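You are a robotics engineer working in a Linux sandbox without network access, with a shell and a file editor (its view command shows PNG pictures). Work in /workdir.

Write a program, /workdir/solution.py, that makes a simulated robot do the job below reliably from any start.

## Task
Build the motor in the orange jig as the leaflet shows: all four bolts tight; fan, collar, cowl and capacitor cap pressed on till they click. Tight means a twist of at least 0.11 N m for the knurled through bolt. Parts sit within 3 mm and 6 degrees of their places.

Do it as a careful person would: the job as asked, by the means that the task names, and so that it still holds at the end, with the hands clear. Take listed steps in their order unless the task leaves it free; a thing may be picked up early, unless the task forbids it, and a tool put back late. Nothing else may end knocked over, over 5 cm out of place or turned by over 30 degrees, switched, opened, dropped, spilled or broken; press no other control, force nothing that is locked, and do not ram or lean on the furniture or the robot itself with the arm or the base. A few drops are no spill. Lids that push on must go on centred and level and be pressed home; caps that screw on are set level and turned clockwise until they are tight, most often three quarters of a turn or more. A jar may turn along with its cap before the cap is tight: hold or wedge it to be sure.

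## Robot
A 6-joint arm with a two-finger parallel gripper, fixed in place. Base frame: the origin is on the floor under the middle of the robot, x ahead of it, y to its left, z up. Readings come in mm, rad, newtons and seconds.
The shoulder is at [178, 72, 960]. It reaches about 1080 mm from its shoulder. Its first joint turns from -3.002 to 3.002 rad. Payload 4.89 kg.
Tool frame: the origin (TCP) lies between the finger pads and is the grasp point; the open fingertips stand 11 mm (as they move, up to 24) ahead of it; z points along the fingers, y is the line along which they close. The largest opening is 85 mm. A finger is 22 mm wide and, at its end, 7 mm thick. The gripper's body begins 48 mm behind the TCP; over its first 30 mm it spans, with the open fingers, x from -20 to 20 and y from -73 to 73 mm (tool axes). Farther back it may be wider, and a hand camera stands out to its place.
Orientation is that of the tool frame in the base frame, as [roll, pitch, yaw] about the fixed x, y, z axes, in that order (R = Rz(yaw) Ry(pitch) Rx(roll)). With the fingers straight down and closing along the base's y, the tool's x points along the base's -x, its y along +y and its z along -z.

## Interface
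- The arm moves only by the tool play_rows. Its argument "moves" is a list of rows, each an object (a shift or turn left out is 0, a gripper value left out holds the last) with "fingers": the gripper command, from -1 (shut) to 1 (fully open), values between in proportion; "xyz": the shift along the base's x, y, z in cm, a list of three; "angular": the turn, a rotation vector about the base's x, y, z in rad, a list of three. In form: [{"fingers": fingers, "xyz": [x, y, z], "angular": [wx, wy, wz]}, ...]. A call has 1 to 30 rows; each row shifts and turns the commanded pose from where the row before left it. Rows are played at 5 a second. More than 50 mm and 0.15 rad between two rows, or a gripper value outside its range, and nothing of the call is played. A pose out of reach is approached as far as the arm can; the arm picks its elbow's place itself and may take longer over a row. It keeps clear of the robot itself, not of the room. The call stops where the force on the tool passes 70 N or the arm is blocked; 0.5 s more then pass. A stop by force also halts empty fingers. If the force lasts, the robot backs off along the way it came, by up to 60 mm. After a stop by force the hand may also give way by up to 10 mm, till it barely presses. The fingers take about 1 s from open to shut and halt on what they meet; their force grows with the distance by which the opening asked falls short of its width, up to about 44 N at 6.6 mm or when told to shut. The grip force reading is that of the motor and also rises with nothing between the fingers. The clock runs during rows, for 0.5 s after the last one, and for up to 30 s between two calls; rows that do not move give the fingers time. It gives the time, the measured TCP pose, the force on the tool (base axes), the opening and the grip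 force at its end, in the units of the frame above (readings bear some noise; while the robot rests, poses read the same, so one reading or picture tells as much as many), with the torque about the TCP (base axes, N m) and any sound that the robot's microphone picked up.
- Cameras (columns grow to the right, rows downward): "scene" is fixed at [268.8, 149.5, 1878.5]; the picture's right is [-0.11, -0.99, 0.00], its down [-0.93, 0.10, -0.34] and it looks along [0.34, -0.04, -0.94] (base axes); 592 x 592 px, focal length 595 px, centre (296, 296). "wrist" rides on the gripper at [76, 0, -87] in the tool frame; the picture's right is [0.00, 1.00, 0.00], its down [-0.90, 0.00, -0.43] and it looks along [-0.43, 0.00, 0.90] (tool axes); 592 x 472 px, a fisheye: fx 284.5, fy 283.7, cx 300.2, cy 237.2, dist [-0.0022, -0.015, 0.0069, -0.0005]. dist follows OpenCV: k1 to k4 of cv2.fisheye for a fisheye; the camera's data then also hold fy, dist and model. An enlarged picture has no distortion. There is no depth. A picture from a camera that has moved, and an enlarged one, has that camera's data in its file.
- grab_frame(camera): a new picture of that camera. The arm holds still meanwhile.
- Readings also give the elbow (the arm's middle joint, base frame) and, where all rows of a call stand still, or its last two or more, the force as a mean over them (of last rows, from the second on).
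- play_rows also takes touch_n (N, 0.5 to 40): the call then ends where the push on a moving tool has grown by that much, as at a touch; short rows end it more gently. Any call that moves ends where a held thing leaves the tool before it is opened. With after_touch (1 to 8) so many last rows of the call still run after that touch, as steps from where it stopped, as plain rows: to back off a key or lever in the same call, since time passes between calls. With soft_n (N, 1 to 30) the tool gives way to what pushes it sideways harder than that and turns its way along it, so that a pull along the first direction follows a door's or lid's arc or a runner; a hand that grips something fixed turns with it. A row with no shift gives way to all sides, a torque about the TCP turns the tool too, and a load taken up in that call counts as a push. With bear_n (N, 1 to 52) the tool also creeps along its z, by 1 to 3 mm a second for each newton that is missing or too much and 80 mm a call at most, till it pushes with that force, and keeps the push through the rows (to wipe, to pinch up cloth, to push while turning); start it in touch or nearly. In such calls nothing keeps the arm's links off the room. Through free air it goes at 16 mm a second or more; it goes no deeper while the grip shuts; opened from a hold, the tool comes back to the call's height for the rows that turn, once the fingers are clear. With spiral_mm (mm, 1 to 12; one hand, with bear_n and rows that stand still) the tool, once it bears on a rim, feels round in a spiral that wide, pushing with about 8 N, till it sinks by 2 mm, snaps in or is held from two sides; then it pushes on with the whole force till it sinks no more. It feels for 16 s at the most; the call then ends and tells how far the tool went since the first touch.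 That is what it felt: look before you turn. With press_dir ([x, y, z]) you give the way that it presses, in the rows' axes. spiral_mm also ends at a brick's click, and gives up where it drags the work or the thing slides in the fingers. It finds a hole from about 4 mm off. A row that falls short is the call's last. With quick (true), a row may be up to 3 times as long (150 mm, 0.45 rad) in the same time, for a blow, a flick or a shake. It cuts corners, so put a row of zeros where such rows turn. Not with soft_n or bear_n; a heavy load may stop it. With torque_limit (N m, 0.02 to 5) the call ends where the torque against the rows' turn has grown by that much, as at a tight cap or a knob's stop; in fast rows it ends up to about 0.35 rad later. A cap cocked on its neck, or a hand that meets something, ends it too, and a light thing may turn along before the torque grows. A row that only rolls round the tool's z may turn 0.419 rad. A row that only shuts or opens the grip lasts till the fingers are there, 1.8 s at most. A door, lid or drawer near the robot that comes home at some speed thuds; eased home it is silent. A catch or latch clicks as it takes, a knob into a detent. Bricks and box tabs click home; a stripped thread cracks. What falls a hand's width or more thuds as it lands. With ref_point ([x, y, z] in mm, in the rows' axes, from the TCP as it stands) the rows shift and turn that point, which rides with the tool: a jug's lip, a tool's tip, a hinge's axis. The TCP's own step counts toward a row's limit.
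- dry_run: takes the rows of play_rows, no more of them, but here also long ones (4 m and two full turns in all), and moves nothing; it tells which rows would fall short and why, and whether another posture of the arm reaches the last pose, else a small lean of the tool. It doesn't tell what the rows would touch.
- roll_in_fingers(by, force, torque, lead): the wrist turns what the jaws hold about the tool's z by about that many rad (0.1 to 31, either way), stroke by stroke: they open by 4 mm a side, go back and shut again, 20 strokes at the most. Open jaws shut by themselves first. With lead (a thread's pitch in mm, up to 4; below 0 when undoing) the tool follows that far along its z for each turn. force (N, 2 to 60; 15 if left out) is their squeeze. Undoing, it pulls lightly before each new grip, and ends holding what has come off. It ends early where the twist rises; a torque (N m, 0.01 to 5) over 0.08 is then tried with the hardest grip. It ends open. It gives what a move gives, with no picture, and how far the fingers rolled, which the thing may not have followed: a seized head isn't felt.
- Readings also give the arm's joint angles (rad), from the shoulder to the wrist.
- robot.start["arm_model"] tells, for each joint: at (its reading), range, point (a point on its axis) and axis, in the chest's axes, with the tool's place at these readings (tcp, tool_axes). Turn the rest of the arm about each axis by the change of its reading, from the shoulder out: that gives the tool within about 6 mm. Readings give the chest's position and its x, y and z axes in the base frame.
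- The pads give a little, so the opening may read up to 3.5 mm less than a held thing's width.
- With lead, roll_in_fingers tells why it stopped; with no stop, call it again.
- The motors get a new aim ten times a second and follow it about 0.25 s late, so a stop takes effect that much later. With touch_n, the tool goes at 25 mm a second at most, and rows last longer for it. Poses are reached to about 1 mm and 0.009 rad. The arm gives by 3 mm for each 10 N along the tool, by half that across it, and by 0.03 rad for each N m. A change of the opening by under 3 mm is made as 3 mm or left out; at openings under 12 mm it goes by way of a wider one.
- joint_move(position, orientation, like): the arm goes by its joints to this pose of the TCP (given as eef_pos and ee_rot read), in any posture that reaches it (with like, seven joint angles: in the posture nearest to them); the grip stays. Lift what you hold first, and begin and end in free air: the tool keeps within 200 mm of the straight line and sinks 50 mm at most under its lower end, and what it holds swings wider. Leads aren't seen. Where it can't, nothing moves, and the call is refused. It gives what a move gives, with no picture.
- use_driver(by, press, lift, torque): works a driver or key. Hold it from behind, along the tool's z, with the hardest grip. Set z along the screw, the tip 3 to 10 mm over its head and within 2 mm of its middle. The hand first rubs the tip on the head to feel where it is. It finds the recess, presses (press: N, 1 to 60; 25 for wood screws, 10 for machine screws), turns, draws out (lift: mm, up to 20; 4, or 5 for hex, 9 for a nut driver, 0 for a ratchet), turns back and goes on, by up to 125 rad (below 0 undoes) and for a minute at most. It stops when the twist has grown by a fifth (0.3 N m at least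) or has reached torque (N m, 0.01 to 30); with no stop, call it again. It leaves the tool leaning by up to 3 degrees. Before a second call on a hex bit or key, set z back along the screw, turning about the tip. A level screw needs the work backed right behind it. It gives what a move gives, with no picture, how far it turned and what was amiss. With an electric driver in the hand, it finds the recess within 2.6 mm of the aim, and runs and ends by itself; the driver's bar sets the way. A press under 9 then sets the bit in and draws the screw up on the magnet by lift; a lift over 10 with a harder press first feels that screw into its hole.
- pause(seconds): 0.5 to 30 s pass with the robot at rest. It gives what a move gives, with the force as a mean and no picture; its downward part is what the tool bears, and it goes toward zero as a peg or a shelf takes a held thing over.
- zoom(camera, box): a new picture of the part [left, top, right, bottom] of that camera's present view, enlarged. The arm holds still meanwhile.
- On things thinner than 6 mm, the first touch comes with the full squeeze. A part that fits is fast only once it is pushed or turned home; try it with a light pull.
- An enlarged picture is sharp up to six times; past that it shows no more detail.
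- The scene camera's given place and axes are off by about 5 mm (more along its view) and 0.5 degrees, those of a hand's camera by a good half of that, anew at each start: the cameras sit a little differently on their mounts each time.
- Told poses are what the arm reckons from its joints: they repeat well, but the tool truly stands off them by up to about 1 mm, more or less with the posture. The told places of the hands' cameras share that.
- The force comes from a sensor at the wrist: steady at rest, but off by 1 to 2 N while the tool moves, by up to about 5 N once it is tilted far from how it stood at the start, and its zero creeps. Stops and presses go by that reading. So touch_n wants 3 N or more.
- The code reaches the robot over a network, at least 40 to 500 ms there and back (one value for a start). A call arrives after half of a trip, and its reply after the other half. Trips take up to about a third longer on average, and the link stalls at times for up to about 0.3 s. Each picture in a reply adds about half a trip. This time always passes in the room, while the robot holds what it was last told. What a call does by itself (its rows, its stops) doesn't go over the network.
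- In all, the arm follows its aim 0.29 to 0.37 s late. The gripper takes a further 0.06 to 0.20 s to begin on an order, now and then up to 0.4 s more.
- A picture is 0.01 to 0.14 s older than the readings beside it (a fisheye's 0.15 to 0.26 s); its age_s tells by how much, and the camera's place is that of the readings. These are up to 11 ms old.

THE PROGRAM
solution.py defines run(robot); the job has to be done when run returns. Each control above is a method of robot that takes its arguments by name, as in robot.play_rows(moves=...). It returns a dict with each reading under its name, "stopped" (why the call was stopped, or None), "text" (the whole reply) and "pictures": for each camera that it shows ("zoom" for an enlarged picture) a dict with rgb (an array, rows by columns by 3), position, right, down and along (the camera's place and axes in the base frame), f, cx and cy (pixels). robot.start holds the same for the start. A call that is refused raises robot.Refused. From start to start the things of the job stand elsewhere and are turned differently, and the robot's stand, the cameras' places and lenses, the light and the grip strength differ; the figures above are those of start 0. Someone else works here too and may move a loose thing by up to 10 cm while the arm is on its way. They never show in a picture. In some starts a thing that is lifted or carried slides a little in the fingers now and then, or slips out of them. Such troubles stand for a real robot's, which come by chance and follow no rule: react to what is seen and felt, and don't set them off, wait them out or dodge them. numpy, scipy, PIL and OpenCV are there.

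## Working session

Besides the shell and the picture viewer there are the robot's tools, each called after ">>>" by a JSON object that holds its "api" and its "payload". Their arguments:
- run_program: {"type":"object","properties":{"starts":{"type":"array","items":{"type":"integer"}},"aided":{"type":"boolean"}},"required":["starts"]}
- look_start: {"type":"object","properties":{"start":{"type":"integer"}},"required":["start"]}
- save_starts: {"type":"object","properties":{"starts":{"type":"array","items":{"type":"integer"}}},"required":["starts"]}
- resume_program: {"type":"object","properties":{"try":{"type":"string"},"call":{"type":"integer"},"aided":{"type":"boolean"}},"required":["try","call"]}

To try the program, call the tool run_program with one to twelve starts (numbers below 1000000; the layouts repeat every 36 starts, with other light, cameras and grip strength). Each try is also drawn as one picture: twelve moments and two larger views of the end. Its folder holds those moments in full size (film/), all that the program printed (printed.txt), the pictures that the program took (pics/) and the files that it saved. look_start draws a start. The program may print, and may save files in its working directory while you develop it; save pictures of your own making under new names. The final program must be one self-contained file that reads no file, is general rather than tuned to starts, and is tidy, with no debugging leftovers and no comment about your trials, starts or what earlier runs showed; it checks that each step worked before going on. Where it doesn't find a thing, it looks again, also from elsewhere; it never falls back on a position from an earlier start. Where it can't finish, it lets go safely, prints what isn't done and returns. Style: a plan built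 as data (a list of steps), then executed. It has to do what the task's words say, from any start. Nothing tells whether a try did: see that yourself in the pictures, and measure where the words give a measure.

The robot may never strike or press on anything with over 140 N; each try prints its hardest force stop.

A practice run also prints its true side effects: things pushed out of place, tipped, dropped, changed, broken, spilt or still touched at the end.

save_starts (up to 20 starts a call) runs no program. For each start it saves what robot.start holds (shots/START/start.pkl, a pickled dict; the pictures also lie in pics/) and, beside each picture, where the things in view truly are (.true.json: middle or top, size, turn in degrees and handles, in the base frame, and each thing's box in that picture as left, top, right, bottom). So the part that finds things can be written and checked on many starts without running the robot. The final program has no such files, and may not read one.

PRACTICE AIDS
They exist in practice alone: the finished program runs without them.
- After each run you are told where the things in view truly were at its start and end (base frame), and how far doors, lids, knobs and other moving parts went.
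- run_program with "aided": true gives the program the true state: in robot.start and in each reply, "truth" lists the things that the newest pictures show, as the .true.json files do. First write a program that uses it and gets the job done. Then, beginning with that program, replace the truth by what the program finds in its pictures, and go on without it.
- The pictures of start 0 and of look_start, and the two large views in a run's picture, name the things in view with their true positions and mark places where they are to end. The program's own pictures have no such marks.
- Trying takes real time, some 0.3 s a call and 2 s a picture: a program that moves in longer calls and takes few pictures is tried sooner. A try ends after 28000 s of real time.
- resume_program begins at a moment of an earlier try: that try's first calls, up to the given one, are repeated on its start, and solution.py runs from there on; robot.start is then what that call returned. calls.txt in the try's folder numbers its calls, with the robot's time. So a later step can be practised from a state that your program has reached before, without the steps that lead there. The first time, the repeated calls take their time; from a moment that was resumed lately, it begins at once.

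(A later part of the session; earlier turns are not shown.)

View /workdir/runs/048_start341/film.png

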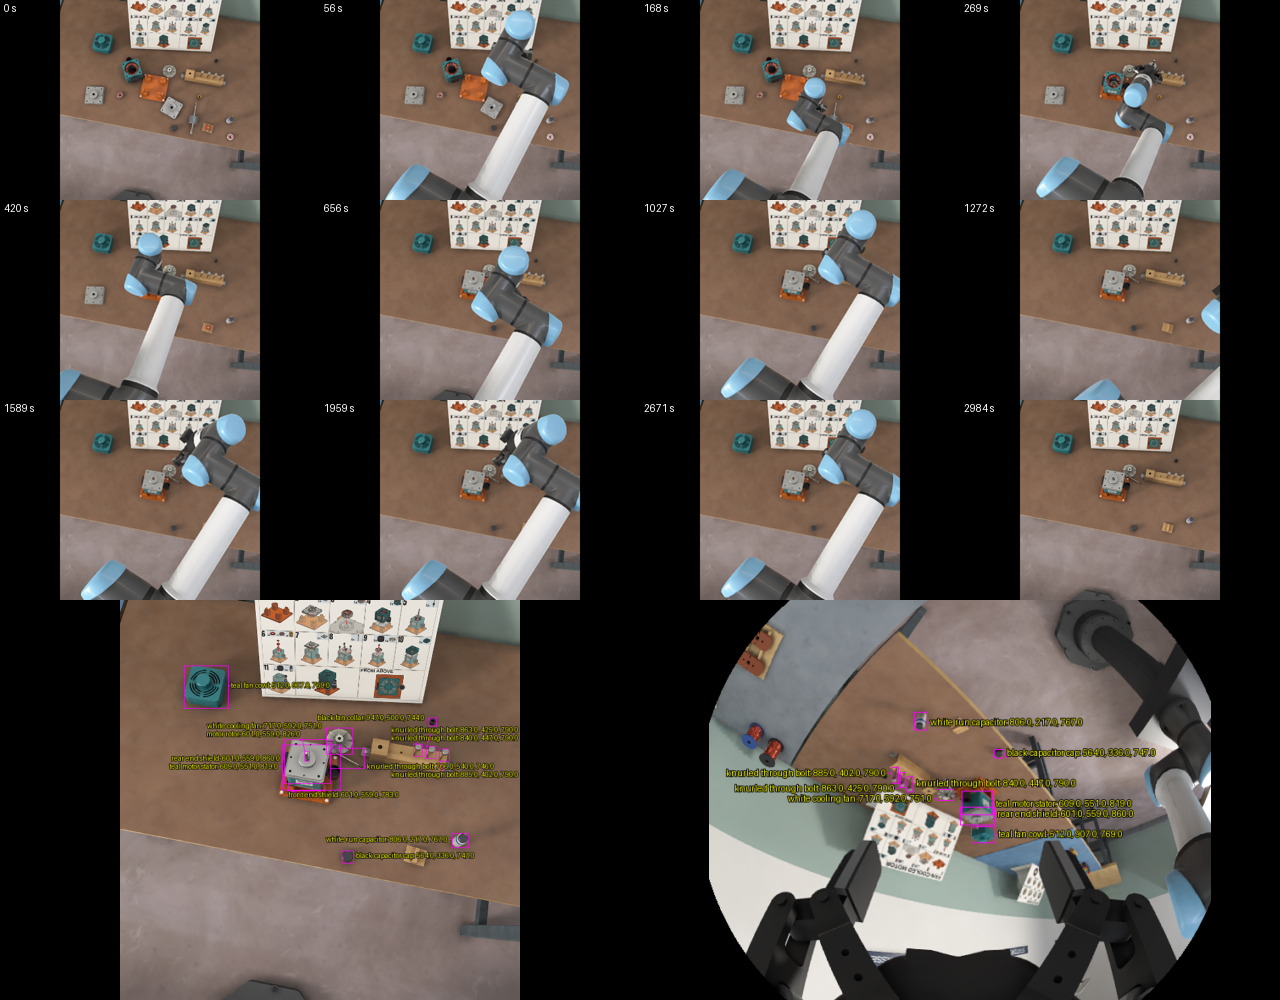

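```bash
cd /workdir && cat src/e_finder.py src/h_scout.py
```

```text
from d_bench import *  # dev

# ---------------------------------------------------------------- recognising things in pictures

FLAT, PROPPED = False, True
SHINY = 0.07  # the slender parts mirror what is round them, and show this much less of their edges


def on_its_side(shape, place, bearing):
    """The pose of a toppled thing whose thickest part rests on this place."""
    along, radius, slope, _ = shape.toppled
    axes = turn(bearing * UP) @ turn([0, QUARTER - slope, 0])
    return pose(place + radius * UP - along * axes[:, 2], axes)


def laid_flat(shape, at, table):
    """The pose on the bare table that is most like this one."""
    if lean_of(at) < LYING:
        return upright(np.r_[at[:2, 3], table], yaw_of(at))
    return on_its_side(shape, np.r_[apply(at, [0, 0, shape.toppled[0]])[:2], table], np.arctan2(at[1, 2], at[0, 2]))


def freedom(shape, at, propped):
    """How far, and along which axes, a fit may move a resting thing; a propped one may lie higher and aslant."""
    rise, lean = (4, 0.1) if propped else (0.3, 0.002)
    if lean_of(at) < LYING:
        return (5, 5, rise, lean, lean, 0.1 if shape.period else 1e-4), np.eye(3)
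    along = unit(at[:3, 2] * [1, 1, 0])
    spread = (5, 5, rise if propped else 0.03, 1e-4, lean if propped else 3e-4, 0.1)
    return spread, np.c_[along, np.cross(UP, along), UP]


def best_fit(views, shape, guesses, propped):
    fits = [fit(views, shape, guess, *freedom(shape, guess, propped)) for guess in guesses]
    return max(fits, key=lambda item: item[1])


def fit_near(views, shape, at, span):
    """The best pose within the span of this one and at its level, and how well it explains the pictures."""
    return best_fit(views, shape, search(views, shape, [at], span), FLAT)


def examine(view, shape, place, lying):
    """The pose of such a thing about this place that best explains the picture, and how well it does."""
    if lying:
        guesses = [on_its_side(shape, place, bearing) for bearing in np.arange(0, 2 * np.pi, 6 / shape.height)]
    else:
        guesses = [upright(place, yaw) for yaw in np.arange(0, shape.period or 1e-3, 4 / shape.radius)]
    return best_fit([view], shape, search([view], shape, guesses, 7 if lying else 3 + shape.radius / 15, keep=3), FLAT)


def likeness(view, shape, at, share):
    """How sure it is that the picture shows such a thing there. A lying one must also show its colour along its
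    axis; the slender ones are shiny, and fewer of their edges are asked for."""
    if lean_of(at) < LYING:
        return share
    if not shape.toppled:
        return 0.0
    axis = apply(at, np.linspace(2, shape.height - 2, 16)[:, None] * UP)
    colour = cv2.blur(view.colour(shape.toppled[3][0][3]), (3, 3))
    colour = cv2.dilate(colour, np.ones((int(4 / view.grain(axis[8])) + 1,) * 2))
    coloured, bare = (sample(image, view.pixels(axis)) > 0.5 for image in (colour, view.bare(axis[8])))
    return share + (coloured * (0.2 + 0.15 * bare)).mean() - (0.15 if shape.slender else 0.35)


def rivals(shape, at):
    """This pose and those that are easily mistaken for it: end for end, or turned by quarters."""
    if lean_of(at) > LYING:
        return [at, at @ pose([0, 0, 2 * shape.toppled[0]], turn([np.pi, 0, 0]))]
    return [at @ upright([0, 0, 0], k * QUARTER) for k in range(4 if shape.period > QUARTER else 1)]


def evidence(views, shape, at, share):
    """How many of the shape's edge points were found in the pictures."""
    return share * sum(len(view.edges_of(shape, at)[0]) for view in views)


def prop_up(views, shape, at, table):
    """The pose of a thing that may rest on others, and how well that explains the pictures. It may be nearer to
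    the first picture's camera than `at`, and lean in the ways that this picture hardly shows."""
    lying, hull, found = lean_of(at) > LYING, shape.hull(), []
    middle = [0, 0, shape.toppled[0] if lying else shape.height]
    ray = unit(views[0].eye - apply(at, middle))
    ways = np.vstack([np.eye(3)[:2], 2 * ray])
    leans = grid((0.6, 0.3), 0.1, np.array([unit(np.cross(ray, at[:3, 2])), 0.45 * ray])) if lying else grid(0.4, 0.2)
    for best in rivals(shape, at):
        for span, some in ((9, leans), (3, leans[np.linalg.norm(leans, axis=1) < 0.3] / 3)):
            guesses = [nudged(best, np.r_[0, 0, 0, lean], apply(best, middle)) for lean in some]
            guesses = [shifted(guess, ray * max(table + span - apply(guess, hull)[:, 2].min(), 0)) for guess in guesses]
            best, share = best_fit(views, shape, search(views, shape, guesses, span, ways, keep=6), PROPPED)
        found.append((best, share) if shape.toppled or lean_of(best) < LYING else (at, 0.0))
    return max(found, key=lambda item: evidence(views, shape, *item))


def tumbled(view, shape, place, levels):
    """The pose of a thing, seen about this place, that may lean far and lie at any of these levels."""
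    ray, leans = (view.eye - place) / (view.eye - place)[2], grid(0.6, 0.24)
    guesses = [pose(place + (z - place[2]) * ray, turn(lean) @ turn(yaw * UP)) @ pose(-shape.colours[0][0] * UP)
               for z in levels for lean in leans[np.linalg.norm(leans, axis=1) < LYING]
               for yaw in np.arange(0, min(shape.period, QUARTER) or 1e-3, 8 / shape.radius)]
    at, share = best_fit([view], shape, search([view], shape, guesses, 16, keep=12), PROPPED)
    return at, share * (lean_of(at) < LYING)


def jig_in(view, levels):
    """The jig's pose, with its foot between these levels, and how well that explains the picture."""
    shape, found = SHAPES["jig"], [(np.eye(4), 0.0)]
    for _, place in view.spots(shape.colours, np.mean(levels), 4, 3):
        ray = (view.eye - place) / (view.eye - place)[2]
        guesses = [upright(place + (z - place[2]) * ray, yaw)
                   for z in np.arange(*levels, 12 * view.grain(place)) for yaw in np.arange(0, QUARTER, 0.1)]
        found += [fit([view], shape, guess, (8, 8, 20, 0.002, 0.002, 0.1))
                  for guess in search([view], shape, guesses, 20, keep=3)]
    return max(found, key=lambda item: item[1])


def leaflet_in(views, frame):
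    """The pose of the leaflet behind the jig: its white margin against the table."""
    margin = np.vstack([line((3, -200, 5), (3, 200, 5), 30)]
                       + [line((6, y, 10), (45, y, 72), 10) for y in (-205, 205)])[:, :3]
    outside = np.vstack([line((-9, -200, 0), (-9, 200, 0), 30)]
                        + [line((6, y, 10), (45, y, 72), 10) for y in (-222, 222)])[:, :3]
    shifts, best = grid((120, 250), 5, frame[:3, :2].T)[:, None], (0.0, None)
    for yaw in np.arange(-0.24, 0.25, 0.03):
        guess, scores = frame @ upright([240, 0, 0], yaw), 0
        for view in views:
            white, table = (sample(view.colour(name), view.pixels(apply(guess, points) + shifts))
                            for name, points in (("pale", margin), ("not grey", outside)))
            scores = scores + (white * table).mean(1)
        if scores.max() > best[0]:
            best = scores.max(), shifted(guess, shifts[scores.argmax(), 0])
    return best[1] if best[0] > 0.3 else None
from g_hands import *  # dev

# ---------------------------------------------------------------- looking for things

SOUGHT = ["rack", "rear shield", "front shield", "stator", "cowl", "fan", "capacitor", "rotor", "bearing", "bearing",
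          "washer", "sleeve", "cap", "collar"]
TWINS = {"front shield": "rear shield", "rear shield": "front shield"}
STATIONS = [(150, -135), (150, 135), (150, 400), (-90, 400), (-90, 135), (-90, -135), (-90, -400), (150, -400)]
# Each further round of looking comes from another side and asks less of a match.
ROUNDS = [(0.0, 0.66), (0.9, 0.58), (-0.9, 0.5), (2.2, 0.47)]
CERTAIN = 0.79
# Heading, slant and tilt of the views of the jig from which the camera's mount is measured.
MOUNT_VIEWS = [(0, 0.3, 0), (1.5, 0.3, 0), (-1.5, 0.3, 0), (0, 0.75, 0.45), (0, -0.15, -0.45), (0, -0.05, 0),
               (1, 0.7, 0.4)]


def find_jig(arm, eye):
    """The jig's rough pose, with x away from the robot."""
    start, scene = arm.tool, arm.robot.start["pictures"]["scene"]
    levels = (start[2, 3] - 450, start[2, 3] - 100)
    for swing in (0, 0.7, -0.7, 1.4, -1.4):
        if swing:
            arm.move(shifted(upright([0, 0, 0], swing) @ start, 100 * UP))
            scene = arm.robot.grab_frame(camera="scene")["pictures"]["scene"]
        at, share = jig_in(View(scene, told_pose(scene)), levels)
        if share < 0.7:
            at, share = jig_in(eye.look(apply(arm.tool @ eye.mount, [0, 0, 300]), 600), levels)
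        if share > 0.6:
            bearing = np.arctan2(*(at[:3, 3] - arm.shoulder)[1::-1])
            return upright(at[:3, 3], bearing + wrap(yaw_of(at) - bearing, QUARTER))
    raise Trouble("the jig is not to be seen")


class Scout:
    """Finds out where the things on the bench are."""

    def __init__(self, hands):
        self.hands, self.arm, self.eye, self.bench = hands, hands.arm, hands.eye, hands.bench

    def go_and_see(self, point, height, heading):
        """Moves the camera this high over the table, to where it sees the point as steeply as the arm allows."""
        point = np.array([point[0], point[1], self.bench.table])
        outward = np.arctan2(*(point - self.arm.shoulder)[1::-1])
        tools = [self.eye.viewpoint(point, height, outward + share * wrap(heading - outward), slant, tilt)
                 for slant, tilt in ((0.2, 0), (0.35, 0), (0.45, 0.15), (0.6, 0.3), (0.75, 0.45), (0.9, 0.6))
                 for share in (1, 0.5)]
        balls = hand_balls(FULL_OPENING, tip_ahead(FULL_OPENING))
        free = [tool for tool in filter(self.arm.reaches, tools) if self.hands.lowest([tool], balls, 20) <= tool[2, 3]]
        if free or height > 450:
            self.hands.travel(free[0] if free else self.hands.within_reach(tools[-1]), FULL_OPENING)
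        else:
            self.go_and_see(point, height + 60, heading)

    def measure_jig(self):
        """Finds the jig exactly, and with it the table's height and the true mount of the camera."""
        bench, jig = self.bench, self.bench.one("jig")
        self.go_and_see(jig.middle, 390, yaw_of(jig.at))
        at, share = jig_in(self.eye.look(jig.middle, 160), (bench.table - 70, bench.table + 70))
        if share < 0.4:
            raise Trouble("the jig is not where it seemed to be")
        at = upright(at[:3, 3], yaw_of(jig.at) + wrap(yaw_of(at) - yaw_of(jig.at), QUARTER))
        middle, views = apply(at, [0, 0, 20]), []
        for heading, slant, tilt in MOUNT_VIEWS:
            tool = self.eye.viewpoint(middle, 260 * np.cos(slant), yaw_of(at) + heading, slant, tilt)
            self.hands.travel(self.hands.within_reach(tool))
            views.append(self.eye.look(middle, 100))
        fix, at, share = calibrate(views, jig.shape, at)
        self.hands.note("calibrated", fix[:3, 3], at[:3, 3], share)  # dev
        if share < 0.6:
            raise Trouble("the views of the jig do not agree")
        self.eye.mount = self.eye.mount @ fix
        jig.at, bench.frame, bench.table = at, at, at[2, 3]

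    def candidates(self, view, thing, lost_at):
        """Poses in which the thing may be in this picture, the likeliest first. Near where it was lost, it may also
        rest on others."""
        shape, bench, found = thing.shape, self.bench, []
        feet = () if lost_at is None else bench.ledges(lost_at)
        postures = [False, True] if thing.astray and shape.toppled else [shape.slender]
        for foot in {0, *feet, REST_HEIGHT * (thing.kind == "washer")}:
            for lying in postures:
                colours = shape.toppled[3] if lying else shape.colours
                size, top = max(outer for _, _, outer, _ in colours), colours[0][0] * UP
                apart = thing.astray and not foot
                spots = view.spots(colours, bench.table + foot, np.clip(size / 18, 1, 3), 25, apart)
                free = [place for score, place in spots if score > (0.15 if apart else 0.3) and bench.spans(place)
                        and view.shows(place[None] + top, 12)[0] and bench.gap(place + top) > 1
                        and (foot not in feet or bench.gap(place) < 3)]
                for place in free[:2 if thing.kind == "rotor" else 4]:
                    at, share = examine(view, shape, place, lying)
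                    found.append((likeness(view, shape, at, share) - 0.15 * (foot in feet), at))
        if feet and shape.radius > 30 and all(worth < 0.6 for worth, _ in found):
            levels = bench.table + np.arange(15, max(feet) + 61, 25)
            near = [place for _, place in view.spots(shape.colours[:1] + shape.colours[-1:], levels.mean(), 3, 25)
                    if np.linalg.norm((place - lost_at)[:2]) < 130]
            found += [tumbled(view, shape, place + shape.colours[0][0] * UP, levels)[::-1] for place in near[:2]]
        return [at for worth, at in sorted(found, key=lambda item: -item[0])[:3] if worth > 0.3]

    def recognise(self, wide, thing, lost_at, sure):
        """Looks closely at the thing's candidates. Returns how well the best one matches, its pose and its
        picture; these two are None if there is none that matches better than `sure`."""
        shape, best = thing.shape, (sure, None, None)
        for thing.at in self.candidates(wide, thing, lost_at):
            close = self.hands.look_at(thing, 30 if thing.kind == "washer" else 12)
            at, share = fit_near([close], shape, thing.at, 3)
            worth = likeness(close, shape, at, share)
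            if 0.2 < worth < CERTAIN and (thing.lying or thing.astray):
                other, share = prop_up([close], shape, at, self.bench.table)
                if likeness(close, shape, other, share) > worth + 0.08:
                    at, worth = other, likeness(close, shape, other, share) - 0.04
            if thing.kind in TWINS and fit_near([close], SHAPES[TWINS[thing.kind]], at, 4)[1] > worth:
                continue
            self.hands.seen("scan", close, thing, at, worth)  # dev
            if worth > best[0] and close.edges_of(shape, at)[2] > 0.5 and self.bench.admits(shape, at):
                best = worth, at, close
            if best[0] > CERTAIN:
                break
        return best

    def scan(self, point, height, heading, sought, sure, lost_at=None):
        """Looks round the point for the sought things, and moves those it recognises to the bench."""
        bench, unsure = self.bench, {}
        self.go_and_see(point, height, heading)
        wide = self.eye.look(np.array([point[0], point[1], bench.table]), 0.72 * height)
        for thing in list(sought):
            wide.screens = wide.screens[:1] + bench.screens()
            worth, at, close = self.recognise(wide, thing, lost_at, sure)
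            if close:
                sought.remove(thing)
                self.enter(thing, at, close)
                flat = lean_of(at) < 0.01 and (at[2, 3] < bench.table + 1 or bench.on_rest(thing))
                if thing.kind == "stator" or thing.loose and not (flat and worth > CERTAIN):
                    unsure[thing] = max(sure - 0.12, 0.4) if flat else 0.4
        for thing, enough in unsure.items():
            if self.size_up(thing) < enough:
                thing.astray = True
                bench.things.remove(thing)
                sought.append(thing)
        return wide

    def enter(self, thing, at, view):
        """Puts a thing that was found on the bench, with what belongs to it."""
        bench = self.bench
        thing.at, thing.astray, thing.socket, thing.loose = at, False, 0.0, thing.kind != "rack"
        bench.things.append(thing)
        if thing.kind == "rack":
            for slot in RACK_SLOTS:
                bench.add("bolt", at @ pose([*slot, RACK_FLOOR]), True, BOLT_SOCKET)
        if thing.kind == "washer" and abs(at[2, 3] - bench.table - REST_HEIGHT) < 3:
            bench.things = bench.others(*bench.all("rest"))
            view.screens = view.screens[:1] + bench.screens()
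            rest, _ = examine(view, SHAPES["rest"], np.r_[at[:2, 3], bench.table], False)
            bench.add("rest", rest, False)

    def size_up(self, thing):
        """Measures a thing from several sides, since it may rest on others or be the other way round.
        Returns how well it matches."""
        shape, table = thing.shape, self.bench.table
        views, bearing = [], np.arctan2(*(thing.middle - self.arm.shoulder)[1::-1])
        for heading in (bearing, bearing + 1.1, bearing - 1.1):
            self.go_and_see(thing.middle - 35 * level(heading), thing.middle[2] - table + 205, heading)
            views.append(self.hands.look_at(thing, 20))
        at, share = thing.at, 0.0
        for first in range(3):
            if share < 0.52:
                propped = prop_up(views[first:] + views[:first], shape, at, table)
                at, share = max((at, share), propped, key=lambda item: item[1])
        flat = laid_flat(shape, at, table + REST_HEIGHT * self.bench.on_rest(thing))
        settled, its_share = best_fit(views, shape, [flat], FLAT)
        hull = apply(at, shape.hull())
        doubt = 1.0 if hull[:, 2].min() < table - 3.5 else 0.03 if self.bench.holds_up(thing, at) else 0.15
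        if its_share > share - doubt or np.linalg.norm(hull - apply(flat, shape.hull()), axis=1).max() < 3:
            at, share = settled, its_share
        for view in views: self.hands.seen("size", view, thing, at, share)  # dev
        thing.at = at
        return min(share + SHINY * shape.slender, np.mean([likeness(view, shape, at, share) for view in views]))

    def sweep(self, sought):
        """Goes over the whole table until the sought things and the leaflet are found."""
        bench, views = self.bench, []
        for turned, sure in ROUNDS:
            for station in STATIONS:
                if not sought and bench.all("leaflet"):
                    return
                view = self.scan(apply(bench.frame, [*station, 0]), 390, yaw_of(bench.frame) + turned, sought, sure)
                views = views[-1:] + [view]
                if len(views) > 1 and not bench.all("leaflet"):
                    leaflet = leaflet_in(views, bench.frame)
                    if leaflet is not None:
                        bench.add("leaflet", leaflet, False)
            for thing in sought:
                thing.astray = thing.kind != "rack"
        if sought:
            raise Trouble("not to be seen: " + ", ".join(thing.kind for thing in sought))

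    def survey(self):
        self.bench.things = self.bench.all("jig")
        self.sweep([Thing(kind, None) for kind in SOUGHT])

    def find_again(self, thing, seat=None):
        """Looks for a part that is astray: on its seat, round where it was last known, then everywhere."""
        bench, last, middle = self.bench, thing.at, thing.middle
        bearing = np.arctan2(*(middle - self.arm.shoulder)[1::-1])
        for expected in (seat, self.hands.home if thing.socket else None):
            if expected is not None and np.linalg.norm((expected - last)[:2, 3]) < 70:
                thing.at = expected
                self.go_and_see(thing.middle, thing.middle[2] - bench.table + 260, bearing)
                if self.hands.locate(thing, 4, PROPPED) and thing.at[2, 3] > expected[2, 3] - 4:
                    return
        thing.astray = True
        bench.things.remove(thing)
        sought = [thing]
        try:
            for turned, sure in ROUNDS[:3]:
                if sought:
                    self.scan(middle, 350, bearing + turned, sought, sure, middle)
            self.sweep(sought)
        finally:
            if sought:
                thing.at = last
                bench.things.append(thing)
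```

```bash
cd /workdir && cat src/c_vision.py src/f_eye.py
```

```text
from b_shapes import *  # dev

# ---------------------------------------------------------------- pictures


def ramp(value, low, high):
    return np.clip((value - low) / (high - low), 0, 1)


def sample(image, pixels):
    """The image's values between pixels; zero outside it."""
    flat = pixels.reshape(-1, 2).astype(np.float32)
    table = np.pad(flat, ((0, -len(flat) % 512), (0, 0))).reshape(-1, 512, 2)
    values = cv2.remap(image, table, None, cv2.INTER_LINEAR).reshape(table.size // 2, -1)[:len(flat)]
    return values.reshape(pixels.shape[:-1] + image.shape[2:])


def told_pose(picture):
    u, _, vt = np.linalg.svd(np.array([picture["right"], picture["down"], picture["along"]]).T)
    return pose(picture["position"], u @ vt)


def screened(screens, points, eye):
    """Whether any of the screens, each a pose and its solids, stands between each point and the eye."""
    blocked = np.zeros(len(points), bool)
    for frame, solids in screens:
        blocked |= hidden(solids, apply(inverse(frame), points), apply(inverse(frame), eye))
    return blocked


class View:
    """A pinhole picture from a camera at this pose. `screens` are the things that may be in the way."""

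    def __init__(self, picture, camera, screens=()):
        self.camera, self.screens = camera, list(screens)
        self.f, self.centre = picture["f"], np.array([picture["cx"], picture["cy"]]) - 0.5
        self.rgb = picture["rgb"]
        self.tones = np.sqrt(self.rgb.astype(np.float32) / 255 + 0.02)
        self.smooth = cv2.GaussianBlur(self.tones, (0, 0), 0.8)
        self.cache = {}

    @property
    def eye(self):
        return self.camera[:3, 3]

    def pixels(self, points):
        seen = (points - self.eye) @ self.camera[:3, :3]
        return seen[..., :2] / np.maximum(seen[..., 2:], 1.0) * self.f + self.centre

    def on_level(self, pixels, z):
        rays = np.concatenate([(pixels - self.centre) / self.f, np.ones(pixels.shape[:-1] + (1,))], -1)
        rays = rays @ self.camera[:3, :3].T
        return self.eye + rays * ((z - self.eye[2]) / np.minimum(rays[..., 2], -0.05))[..., None]

    def grain(self, point):
        """The size of a pixel at this point."""
        return max((point - self.eye) @ self.camera[:3, 2], 1.0) / self.f

    def shows(self, points, border=3):
        pixels = self.pixels(points)
        seen = ((pixels > border) & (pixels < np.array(self.rgb.shape[1::-1]) - 1 - border)).all(-1)
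        return seen & ~screened(self.screens, points, self.eye)

    def directions(self, blur):
        """Per pixel, the doubled direction of the edge there, of length up to 1."""
        if blur not in self.cache:
            image = cv2.GaussianBlur(self.tones, (0, 0), blur)
            gx, gy = (cv2.Sobel(image, cv2.CV_32F, *d) * (blur + 0.5) / 8 for d in ((1, 0), (0, 1)))
            xx, yy, xy = (gx * gx).sum(2), (gy * gy).sum(2), (gx * gy).sum(2)
            power = xx + yy + 1e-9
            weight = 1 / (power + 0.035 * np.sqrt(power))
            self.cache[blur] = np.dstack([(xx - yy) * weight, 2 * xy * weight])
        return self.cache[blur]

    def colour(self, name):
        """How far each pixel has this colour, judged against the brown of the table."""
        if "grey" not in self.cache:
            log = np.log(self.rgb.astype(np.float32) + 8)
            tone = np.dstack([log.mean(2), log[..., 0] - log[..., 1], log[..., 1] - log[..., 2]])
            some = tone[::6, ::6].reshape(-1, 3)
            brown = some[(some[:, 1] > 0.1) & (some[:, 1] < 0.48) & (some[:, 2] > 0.08) & (some[:, 2] < 0.42)]
            light, red, yellow = np.moveaxis(tone - np.median(brown if len(brown) > 100 else some, 0), 2, 0)
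            teal = ramp(red, -0.36, -0.5)
            grey = ramp(red, -0.08, -0.16) * ramp(yellow, 0.04, -0.04) * (1 - teal)
            dark = ramp(light, -0.25, -0.65)
            self.cache.update(
                grey=grey, teal=teal, dark=dark, pale=grey * ramp(light, 0.0, 0.2),
                black=np.maximum(grey * ramp(light, 0.3, 0.05), ramp(light, -0.5, -0.8)),
                red=ramp(red, 0.15, 0.35) * ramp(yellow, 0.16, 0.04),
                orange=ramp(red, 0.1, 0.22) * ramp(yellow, 0.06, 0.16),
                wood=ramp(yellow, 0.04, 0.1) * ramp(red, 0.16, 0.08) * ramp(light, -0.1, 0.1),
                brass=ramp(yellow, 0.08, 0.25) * ramp(red, 0.3, 0.18))
        return 1 - self.cache[name[4:]] if name.startswith("not ") else self.cache[name]

    def bare(self, near):
        """Which pixels show none of the known things, these being about as far off as that point."""
        bare = np.ones(self.rgb.shape[:2], np.float32)
        for frame, solids in self.screens[1:]:
            for solid in solids:
                cv2.fillConvexPoly(bare, cv2.convexHull(self.pixels(apply(frame, surface(solid))).astype(np.int32)), 0)
        return cv2.erode(bare, np.ones((int(6 / self.grain(near)) + 1,) * 2))

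    def spots(self, colours, foot, cell, count, apart=False):
        """The likeliest places, at this level, for the middle of these rings of colour: (score, place).
        With `apart`, the innermost colour counts only beside the known things."""
        size = np.array(self.rgb.shape[1::-1]) - 1
        middle = self.on_level(size / 2, foot)
        corners = self.on_level(size * np.array([[0, 0], [0, 1], [1, 0], [1, 1]]), foot)
        half = int(min(np.abs(corners - middle).max(), 250 * (1 + cell / 2)) / cell)
        corner, scores = middle - [half * cell, half * cell, 0], 1.0
        lens = np.array([[self.f, 0, self.centre[0]], [0, self.f, self.centre[1]], [0, 0, 1]]) @ self.camera[:3, :3].T
        for k, (z, inner, outer, name) in enumerate(colours):
            image = self.colour(name) * (self.bare(middle) if apart and not k else 1)
            warp = lens @ np.c_[[cell, 0, 0], [0, cell, 0], corner + z * UP - self.eye]
            plan = cv2.warpPerspective(image, warp, (2 * half, 2 * half), flags=cv2.INTER_LINEAR | cv2.WARP_INVERSE_MAP)
            marks = cell * np.arange(-int(outer / cell) - 1, int(outer / cell) + 2)
            radius = np.hypot(*np.meshgrid(marks, marks))
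            weights = ramp(radius - inner, -cell / 2, cell / 2) * ramp(outer - radius, -cell / 2, cell / 2)
            scores = scores * cv2.filter2D(plan, -1, weights / weights.sum())
        rows, columns = np.nonzero((scores == cv2.dilate(scores, np.ones((15, 15)))) & (scores > 0.08))
        return [(scores[rows[k], columns[k]], corner + cell * np.array([columns[k], rows[k], 0]))
                for k in np.argsort(-scores[rows, columns])[:count]]

    def edges_of(self, shape, at):
        """The shape's edge points that this picture shows, their directions (base frame) and their share of all.
        The rings of a lying shape are seen edge on; of their points that fall together only one counts."""
        edges = shape.outline(apply(inverse(at), self.eye))
        if lean_of(at) > LYING:
            cells = np.round(self.pixels(apply(at, edges[:, :3])) * self.grain(at[:3, 3]) / 1.5) @ [1, 1e4]
            edges = edges[np.sort(np.unique(cells, return_index=True)[1])]
        points, along = apply(at, edges[:, :3]), edges[:, 3:] @ at[:3, :3].T
        seen = self.shows(points)
        return points[seen], along[seen], seen.mean() if len(seen) else 0.0

    def across(self, points, along):
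        step = unit(self.pixels(points + 0.05 * along) - self.pixels(points))
        return np.stack([step[..., 1], -step[..., 0]], -1)

    def match(self, points, along, shifts, blur):
        """How well these edges agree with the picture, for each shift."""
        nx, ny = self.across(points, along).T
        found = sample(self.directions(blur), self.pixels(points + shifts[:, None]))
        return (found[..., 0] * (nx * nx - ny * ny) + found[..., 1] * 2 * nx * ny).mean(1)

    def nearest_edges(self, points, along, reach):
        """Where the picture has an edge within so many pixels across each point, and whether it is a clear one."""
        start, normal = self.pixels(points), self.across(points, along)
        steps = np.arange(-reach - 1, reach + 1.01, 0.5)
        profile = sample(self.smooth, start[:, None] + steps[:, None] * normal[:, None])
        slope, steps = np.linalg.norm(profile[:, 2:] - profile[:, :-2], axis=-1), steps[1:-1]
        peak = (slope[:, 1:-1] >= slope[:, :-2]) & (slope[:, 1:-1] >= slope[:, 2:])
        best = (peak * np.sqrt(slope[:, 1:-1]) * np.exp(-(steps[1:-1] / reach) ** 2)).argmax(1) + 1
        k = np.arange(len(best))
        before, top, after = slope[k, best - 1], slope[k, best], slope[k, best + 1]
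        offset = steps[best] + np.clip(0.25 * (before - after) / np.minimum(before - 2 * top + after, -1e-6), -0.5, 0.5)
        return start + offset[:, None] * normal, normal, peak[k, best - 1] & (top > 0.008)


def grid(span, step, axes=np.eye(3)[:2]):
    """Shifts along these axes, up to the span on each."""
    marks = [np.arange(-np.ceil(s / step), np.ceil(s / step) + 1) * step for s in np.broadcast_to(span, len(axes))]
    return np.stack(np.meshgrid(*marks), -1).reshape(-1, len(axes)) @ axes


def search(views, shape, guesses, span, axes=np.eye(3)[:2], keep=1):
    """The best of these poses, shifted by up to the span so that the shape's edges match the pictures."""
    grains = np.array([view.grain(apply(guesses[0], [0, 0, shape.height / 2])) for view in views])
    pixels = np.max(span) / grains.min()
    blur = float(np.round(2 * np.clip(pixels / 10, 1, 4) if len(axes) < 3 else np.clip(pixels / 1.8, 2, 16)) / 2)
    shifts, found = grid(span, 1.2 * blur * grains.min(), axes), []
    for guess in guesses:
        scores = np.zeros(len(shifts))
        for view in views:
            points, along, shown = view.edges_of(shape, guess)
            if len(points) > 8:
                some = slice(None, None, 1 + int(min(blur / 2, len(points) / 70)))
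                scores += view.match(points[some], along[some], shifts, blur) * min(1.0, shown / 0.5)
        found.append((scores.max(), shifted(guess, shifts[scores.argmax()] * (scores.max() > 0))))
    best = [at for _, at in sorted(found, key=lambda item: -item[0])[:keep]]
    return [search(views, shape, [at], 1.5 * blur * grains.min(), axes)[0] for at in best] if blur > 1.5 else best


def nudged(start, change, pivot=np.zeros(3), axes=np.eye(3)):
    """The pose shifted by change[:3] and turned by change[3:] about the pivot, both along these axes."""
    spin = turn(axes @ change[3:])
    return pose(pivot + axes @ change[:3] + spin @ (start[:3, 3] - pivot), spin @ start[:3, :3])


def fit(views, shape, start, spread, axes=np.eye(3), reaches=(4, 3, 2)):
    """Draws the shape's edges onto those in the pictures. `spread` tells how far the start may be off (shifts
    and turns along the axes). Returns the pose and the share of the edges that were found where they should be."""
    spread, change = np.array(spread, float), np.zeros(6)
    pivot, at, share = apply(start, [0, 0, shape.edges[:, 2].mean()]), start, 0.0
    for reach in reaches:
        found, count, shown = [], 0, 0.0
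        for view in views:
            points, along, part = view.edges_of(shape, at)
            if len(points) > 8:
                pixels, normal, clear = view.nearest_edges(points, along, reach)
                found.append((view, apply(inverse(at), points[clear]), pixels[clear], normal[clear]))
                count, shown = count + len(points), max(shown, part)
        if sum(len(item[1]) for item in found) < 8:
            return start, 0.0

        def misses(change):
            trial = nudged(start, change, pivot, axes)
            return np.concatenate([((v.pixels(apply(trial, p)) - u) * n).sum(1) for v, p, u, n in found])

        change = settle(misses, change, spread, 0.2 * reach, 120 * len(found))
        at = nudged(start, change, pivot, axes)
        share = (np.abs(misses(change)) < 0.8).sum() / count * min(1.0, shown / 0.5)
    return at, share


def settle(misses, change, spread, tolerance, trust):
    """Least squares that pay little heed to misses beyond the tolerance."""
    steps = np.diag(np.tile([1e-2] * 3 + [1e-4] * 3, len(change) // 6))
    for _ in range(4):
        miss = misses(change)
        slopes = np.stack([(misses(change + step) - miss) / step.sum() for step in steps], 1)
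        weight = trust / len(miss) / (1 + (miss / tolerance) ** 2)
        change = change - np.linalg.solve(slopes.T @ (weight[:, None] * slopes) + np.diag(spread ** -2),
                                          slopes.T @ (weight * miss) + change / spread ** 2)
    return change


def calibrate(views, shape, start):
    """The error of the camera's mount, and the shape's pose, from several views of a thing that stands still."""
    spread, change = np.array([4, 4, 6, 0.01, 0.01, 0.01, 20, 20, 20, 0.001, 0.001, 0.1]), np.zeros(12)
    guesses, believed = [], [view.camera for view in views]
    for view in views:
        depths = [shifted(start, step * unit(view.eye - start[:3, 3])) for step in range(-15, 16, 3)]
        guesses.append(fit([view], shape, search([view], shape, depths, 8)[0], (5, 5, 5, 0.005, 0.005, 0.05))[0])
    for reach in (2, 3, 2):
        found = []
        for view, guess in zip(views, guesses):
            points, along, _ = view.edges_of(shape, guess)
            pixels, normal, clear = view.nearest_edges(points, along, reach)
            found.append((view, apply(inverse(guess), points[clear]), pixels[clear], normal[clear]))

        def misses(change):
            at = nudged(start, change[6:], start[:3, 3])
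            for view, camera in zip(views, believed):
                view.camera = camera @ nudged(np.eye(4), change[:6])
            return np.concatenate([((v.pixels(apply(at, p)) - u) * n).sum(1) for v, p, u, n in found])

        for tolerance in (10, 2, 0.7):
            change = settle(misses, change, spread, tolerance, 30 * len(views))
        share = (np.abs(misses(change)) < 1).mean()
        guesses = [nudged(start, change[6:], start[:3, 3])] * len(views)
    return nudged(np.eye(4), change[:6]), guesses[0], share
from e_finder import *  # dev

# ---------------------------------------------------------------- the hand's camera


class Eye:
    """Takes enlarged pictures with the wrist camera."""

    def __init__(self, arm):
        self.arm = arm
        picture = arm.robot.start["pictures"]["wrist"]
        self.mount = inverse(arm.tool) @ told_pose(picture)
        self.f, self.centre = picture["f"], np.array([picture["cx"], picture["cy"]])
        self.size = np.array(picture["rgb"].shape[1::-1])

    def look(self, point, radius, screens=()):
        """A picture of what lies within the radius of this point."""
        camera = self.arm.tool @ self.mount
        x, y, z = apply(inverse(camera), point)
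        middle = self.centre + self.f * np.arctan2(np.hypot(x, y), z) * unit(np.array([x, y]))
        half = np.clip(self.f * np.arctan(radius / np.linalg.norm([x, y, z])), 40, self.size[1] / 2 - 1)
        middle = np.clip(middle, half, self.size - half)
        reply = self.arm.robot.zoom(camera="wrist", box=[int(v) for v in (*(middle - half), *(middle + half))])
        fingers = (self.arm.tool, finger_solids(self.arm.opening))
        return View(reply["pictures"]["zoom"], camera, [fingers, *screens])

    def viewpoint(self, point, height, heading, slant, tilt):
        """The tool pose from which the camera, this high above the point, sees it at this heading and slant."""
        axes = hand_axes(heading, tilt)
        camera = point + height * (UP - np.tan(slant) * level(heading))
        return pose(camera - axes @ self.mount[:3, 3], axes)
```

```bash
cd /workdir && sed -n 28,272p src/i_job.py
```

```text
    Step("stand", "rotor upright in the rack", "rotor"),
    Step("place", "rotor", "rotor", "front shield", (0, 0, -27), entry=56, release=20, mark="stator"),
    Step("place", "sleeve", "sleeve", "rotor", (0, 0, 88), entry=70, release=22),
    Step("place", "rear bearing", "bearing", "rotor", (0, 0, 107), entry=51, release=6),
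    Step("place", "washer", "washer", "rotor", (0, 0, 116), entry=42, release=6),
    Step("place", "rear shield", "rear shield", "stator", (0, 0, 68), entry=55),
    *(Step("place", f"bolt {k + 1}", "bolt", "rear shield", (*hole, -69.2), entry=78, release=20, mark="rear shield")
      for k, hole in enumerate(BOLT_HOLES)),
    *(Step("tighten", f"bolt {k} tight", on=f"bolt {k}") for k in (1, 3, 2, 4)),
    Step("press", "fan", "fan", "rear shield", (0, 0, 22.8), entry=32, release=5),
    Step("press", "collar", "collar", "rear shield", (0, 0, 45), entry=11, release=5),
    Step("press", "cowl", "cowl", "rear shield", (0, 0, 2.8), entry=52, release=6, mark="rear shield"),
    Step("place", "capacitor", "capacitor", "stator", (*CUP, 9), entry=25, release=8),
    Step("press", "capacitor cap", "cap", "capacitor", (0, 0, 48), entry=8, release=3.5),
    Step("leave", "hands clear"),
]
TRIES = 7
# A bolt: the grip that clears the shaft, the twist (N m), the thread's pitch and its length (rad).
BOLT_GRIP, BOLT_TWIST, BOLT_PITCH, BOLT_THREAD = (14.8, 87), 0.18, 0.8, 8 * np.pi


class Job:
    """Carries out the steps of the plan; each can be tried again after a trouble."""

    def __init__(self, robot):
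        self.arm = Arm(robot)
        self.eye = Eye(self.arm)
        self.bench = self.hands = self.scout = self.seat = None
        self.parts, self.earlier_clicks = {}, 0
        self.troubles = (Trouble, robot.Refused, ArithmeticError, LookupError, TypeError, ValueError, cv2.error)

    def do(self, step):
        """Tries the step until it has worked; returns whether it did."""
        self.seat, self.earlier_clicks = None, self.arm.clicks
        for attempt in range(TRIES):
            try:
                if attempt:
                    self.recover(step)
                getattr(self, step.action)(step)
                return True
            except self.troubles as trouble:
                print(f"{step.name}: {trouble}")
        return False

    def recover(self, step):
        if self.hands:
            self.hands.withdraw()
            for thing in [thing for thing in self.bench.things if thing.astray]:
                self.scout.find_again(thing, self.seat if thing is self.parts.get(step.name) else None)

    def give_up(self):
        """Puts down what is held and lifts the hand clear, as far as that can be done."""
        for _ in range(3 if self.hands else 0):
            try:
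                return self.hands.withdraw()
            except self.troubles as trouble:
                print(f"letting go: {trouble}")

    # -- getting ready

    def measure(self, step):
        self.bench = Bench(find_jig(self.arm, self.eye))
        self.hands = Hands(self.arm, self.eye, self.bench)
        self.scout = Scout(self.hands)
        self.scout.measure_jig()
        self.parts[step.name] = self.bench.one("jig")

    def survey(self, step):
        self.scout.survey()

    def clear(self, step):
        """Moves the parts that lie where the motor is to stand, or that it would leave no room to take."""
        bench, rotor = self.bench, self.bench.one("rotor")
        if np.abs(apply(inverse(bench.frame) @ rotor.at, rotor.shape.hull())[:, :2]).max(1).min() < 75:
            self.stand(step)
        motor = {"jig": bench.one("jig")}
        for later in (later for later in PLAN if later.kind):
            fixed = [thing for thing in bench.things if not thing.loose or thing.socket] + list(motor.values())
            for thing in (thing for thing in bench.all(later.kind) if not thing.socket):
                nearer = shifted(thing.at, 4 * unit((bench.frame[:3, 3] - thing.middle) * [1, 1, 0]))
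                if not self.hands.choose_grasp(thing, [nearer], 1.0, fixed)[0]:
                    self.set_aside(thing, self.make_room)
            if later.on:
                motor[later.name] = Thing(later.kind, motor[later.on].at @ upright(later.offset, later.yaw))

    def stand(self, step):
        """Stands the rotor in the rack's hole, long end up, where it can be taken from above."""
        hands, rotor, rack = self.hands, self.bench.one("rotor"), self.bench.one("rack")
        if not rotor.lying:
            return
        self.scout.go_and_see(rack.at[:3, 3], 230, yaw_of(self.bench.frame))
        hands.locate(rack, 4)
        rack.astray, self.parts[step.name] = False, rotor
        seats = alike(rotor.shape, rack.at @ pose([0, 0, RACK_FLOOR]))
        self.bring(rotor, seats, ROTOR_SOCKET, 25, lambda grasp: grasp.width > 40 and 0 < grasp.pitch < 1, rack)
        hands.let_go(self.seat)
        if not hands.locate(rotor, 3):
            raise Trouble("the rotor does not stand in the rack")
        rotor.socket = ROTOR_SOCKET

    # -- moving parts

    def open_places(self, thing):
        """Poses on free parts of the table, from which the part is easy to take."""
        spots = self.bench.open_spots(thing, self.arm.shoulder)
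        if thing.lying:
            return [on_its_side(thing.shape, spot, np.arctan2(*(spot - self.arm.shoulder)[1::-1]) + turned)
                    for spot in spots for turned in np.r_[TURNS[5:10], -TURNS[5:10]]]
        return [upright(spot, yaw) for spot in spots for yaw in TURNS]

    def set_aside(self, thing, choose):
        """Moves a part to an open place, with a grasp from `choose`; returns whether there was one."""
        grasp, place = choose(thing, self.open_places(thing), 1.0)
        if grasp:
            self.hands.note("aside", thing.kind, grasp.pitch, grasp.width)  # dev
            self.hands.take(thing, grasp)
            self.hands.lower(place, 0.0, 6.0)
            self.hands.let_go(place)
            thing.socket = 0.0
            if not self.hands.locate(thing, 10):
                raise Trouble(f"the {thing.kind} did not stay where it was put")
        return bool(grasp)

    def make_room(self, thing, seats, release, suits=lambda grasp: True):
        """Chooses a grasp and a seat, and first sets aside the loose parts that would be in the way."""
        hands, bench, ends = self.hands, self.bench, np.array([thing.middle, seats[0][:3, 3]])
        away = {other: np.linalg.norm(ends - other.middle, axis=1).min()
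                for other in bench.others(thing) if other.loose and not other.socket}
        near = sorted((other for other in away if away[other] < 220), key=away.get)
        for cleared in [[]] + [[other] for other in near[:5]] + [near]:
            grasp, seat = hands.choose_grasp(thing, seats, release, bench.others(thing, *cleared), suits)
            if grasp and not cleared:
                return grasp, seat
            if grasp:
                poses = (thing.at, shifted(seat, release * UP))
                in_the_way = [other for other in cleared if min(hands.merit(grasp, at, [other]) for at in poses) < 0]
                if all(self.set_aside(other, hands.choose_grasp) for other in in_the_way):
                    return hands.choose_grasp(thing, seats, release, bench.others(thing), suits)
        return None, None

    def bring(self, thing, seats, entry, release, suits=lambda grasp: True, mark=None):
        """Takes the part and lowers it onto one of the seats, by way of an open place if no grasp suits both."""
        grasp, seat = self.make_room(thing, seats, release, suits)
        if not grasp and not thing.socket and self.set_aside(thing, self.make_room):
            grasp, seat = self.make_room(thing, seats, release, suits)
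        if not grasp:
            thing.astray = not thing.socket
            raise Trouble(f"there is no room to take the {thing.kind}")
        self.seat = seat
        self.hands.note("grasp", thing.kind, grasp.pitch, grasp.aside, grasp.width)  # dev
        self.hands.take(thing, grasp)
        self.hands.lower(seat, entry, release, mark)

    # -- assembling

    def part_and_seats(self, step):
        if step.name not in self.parts:
            free = [thing for thing in self.bench.all(step.kind) if thing.loose]
            self.parts[step.name] = min(free, key=lambda thing: np.linalg.norm(thing.middle - self.bench.frame[:3, 3]))
        thing = self.parts[step.name]
        return thing, alike(thing.shape, self.parts[step.on].at @ upright(step.offset, step.yaw))

    @staticmethod
    def sits(thing, seat, proud=0.0):
        """Whether the part was last seen on this seat, or no more than `proud` over it."""
        x, y, z = (thing.at - seat)[:3, 3]
        turned = wrap(yaw_of(thing.at) - yaw_of(seat), thing.shape.period) if thing.shape.period else 0.0
        slack = 3.0 if thing.shape.slender else 1.6
        level_enough = lean_of(thing.at) < min(0.07, 2 / thing.shape.radius)
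        return np.hypot(x, y) < 2.4 and -slack < z < slack + proud and level_enough and abs(turned) < 0.07

    def accept(self, thing, seat):
        """Checks that the part sits on its seat, and notes where exactly."""
        if not self.sits(thing, seat):
            self.hands.note("askew", (thing.at - seat)[:3, 3], lean_of(thing.at))  # dev
            raise Trouble(f"the {thing.kind} does not sit right")
        yaw = yaw_of(seat) + (wrap(yaw_of(thing.at) - yaw_of(seat), thing.shape.period) if thing.shape.period else 0.0)
        thing.at, thing.loose = upright(np.r_[thing.middle[:2], seat[2, 3]], yaw), False

    def put_on(self, thing, seats, step):
        self.bring(thing, seats, step.entry, step.release, mark=self.parts.get(step.mark))
        felt_home = abs(self.hands.above(self.seat)) < 2.2
        self.hands.let_go(self.seat)
        thing.socket = step.entry
        if not (felt_home and self.hands.locate(thing, 3) or self.hands.locate(thing, 3, PROPPED)):
            raise Trouble(f"the {thing.kind} is not on its seat")

    def place(self, step):
        thing, seats = self.part_and_seats(step)
        if thing.kind == "rotor":
            self.stand(step)
        if not self.sits(thing, seats[0]):
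            self.put_on(thing, seats, step)
        self.accept(thing, seats[0])

    def tighten(self, step):
        """Rolls the bolt's head between the fingers until its thread is used up and the twist is reached."""
        arm, hands, bolt = self.arm, self.hands, self.parts[step.on]
        bolt.at = upright(bolt.at[:3, 3], np.arctan2(*(bolt.middle - arm.shoulder)[1::-1]))
        hands.straddle(bolt, Grasp(0.0, 0.0, *BOLT_GRIP))
        for _ in range(4):
            reply = arm.note(arm.robot.roll_in_fingers(by=31, force=15, torque=BOLT_TWIST, lead=BOLT_PITCH))
            turned = min(reply.get("fingers rolled", 0.0), BOLT_THREAD - bolt.turned)
            bolt.at, bolt.turned = shifted(bolt.at, -BOLT_PITCH * turned / (2 * np.pi) * UP), bolt.turned + turned
            if reply["stopped"]:
                break
        hands.rise(40)
        if "torque asked" not in (reply["stopped"] or ""):
            raise Trouble("the bolt does not come tight")
        if bolt.turned < 0.75 * BOLT_THREAD:
            raise Trouble("the bolt binds before its head is down")

    @property
    def clicked(self):
        return self.arm.clicks > self.earlier_clicks

    def press(self, step):
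        """Puts the part on, and presses it until it has clicked."""
        thing, seats = self.part_and_seats(step)
        if not self.clicked:
            self.put_on(thing, seats, step)
            if not self.sits(thing, seats[0], step.release):
                raise Trouble(f"the {thing.kind} does not sit right")
        if not self.clicked:
            self.hands.press(thing, self.seat)
        if not self.clicked:
            raise Trouble(f"the {thing.kind} does not click")
        thing.at = self.seat  # dev
        self.hands.locate(thing, 3, PROPPED)  # dev
        self.hands.note("FINAL", (thing.at - self.seat)[:3, 3])  # dev
        thing.at, thing.loose, thing.astray = self.seat, False, False

    def leave(self, step):
        self.hands.rise(80)


def run(robot):
    job = Job(robot)
    for done, step in enumerate(PLAN):
        print_step(job, step)  # dev
        if not job.do(step):
            job.give_up()
            print("Not done: " + ", ".join(step.name for step in PLAN[done:]))
            return
    print("The motor is built.")
```

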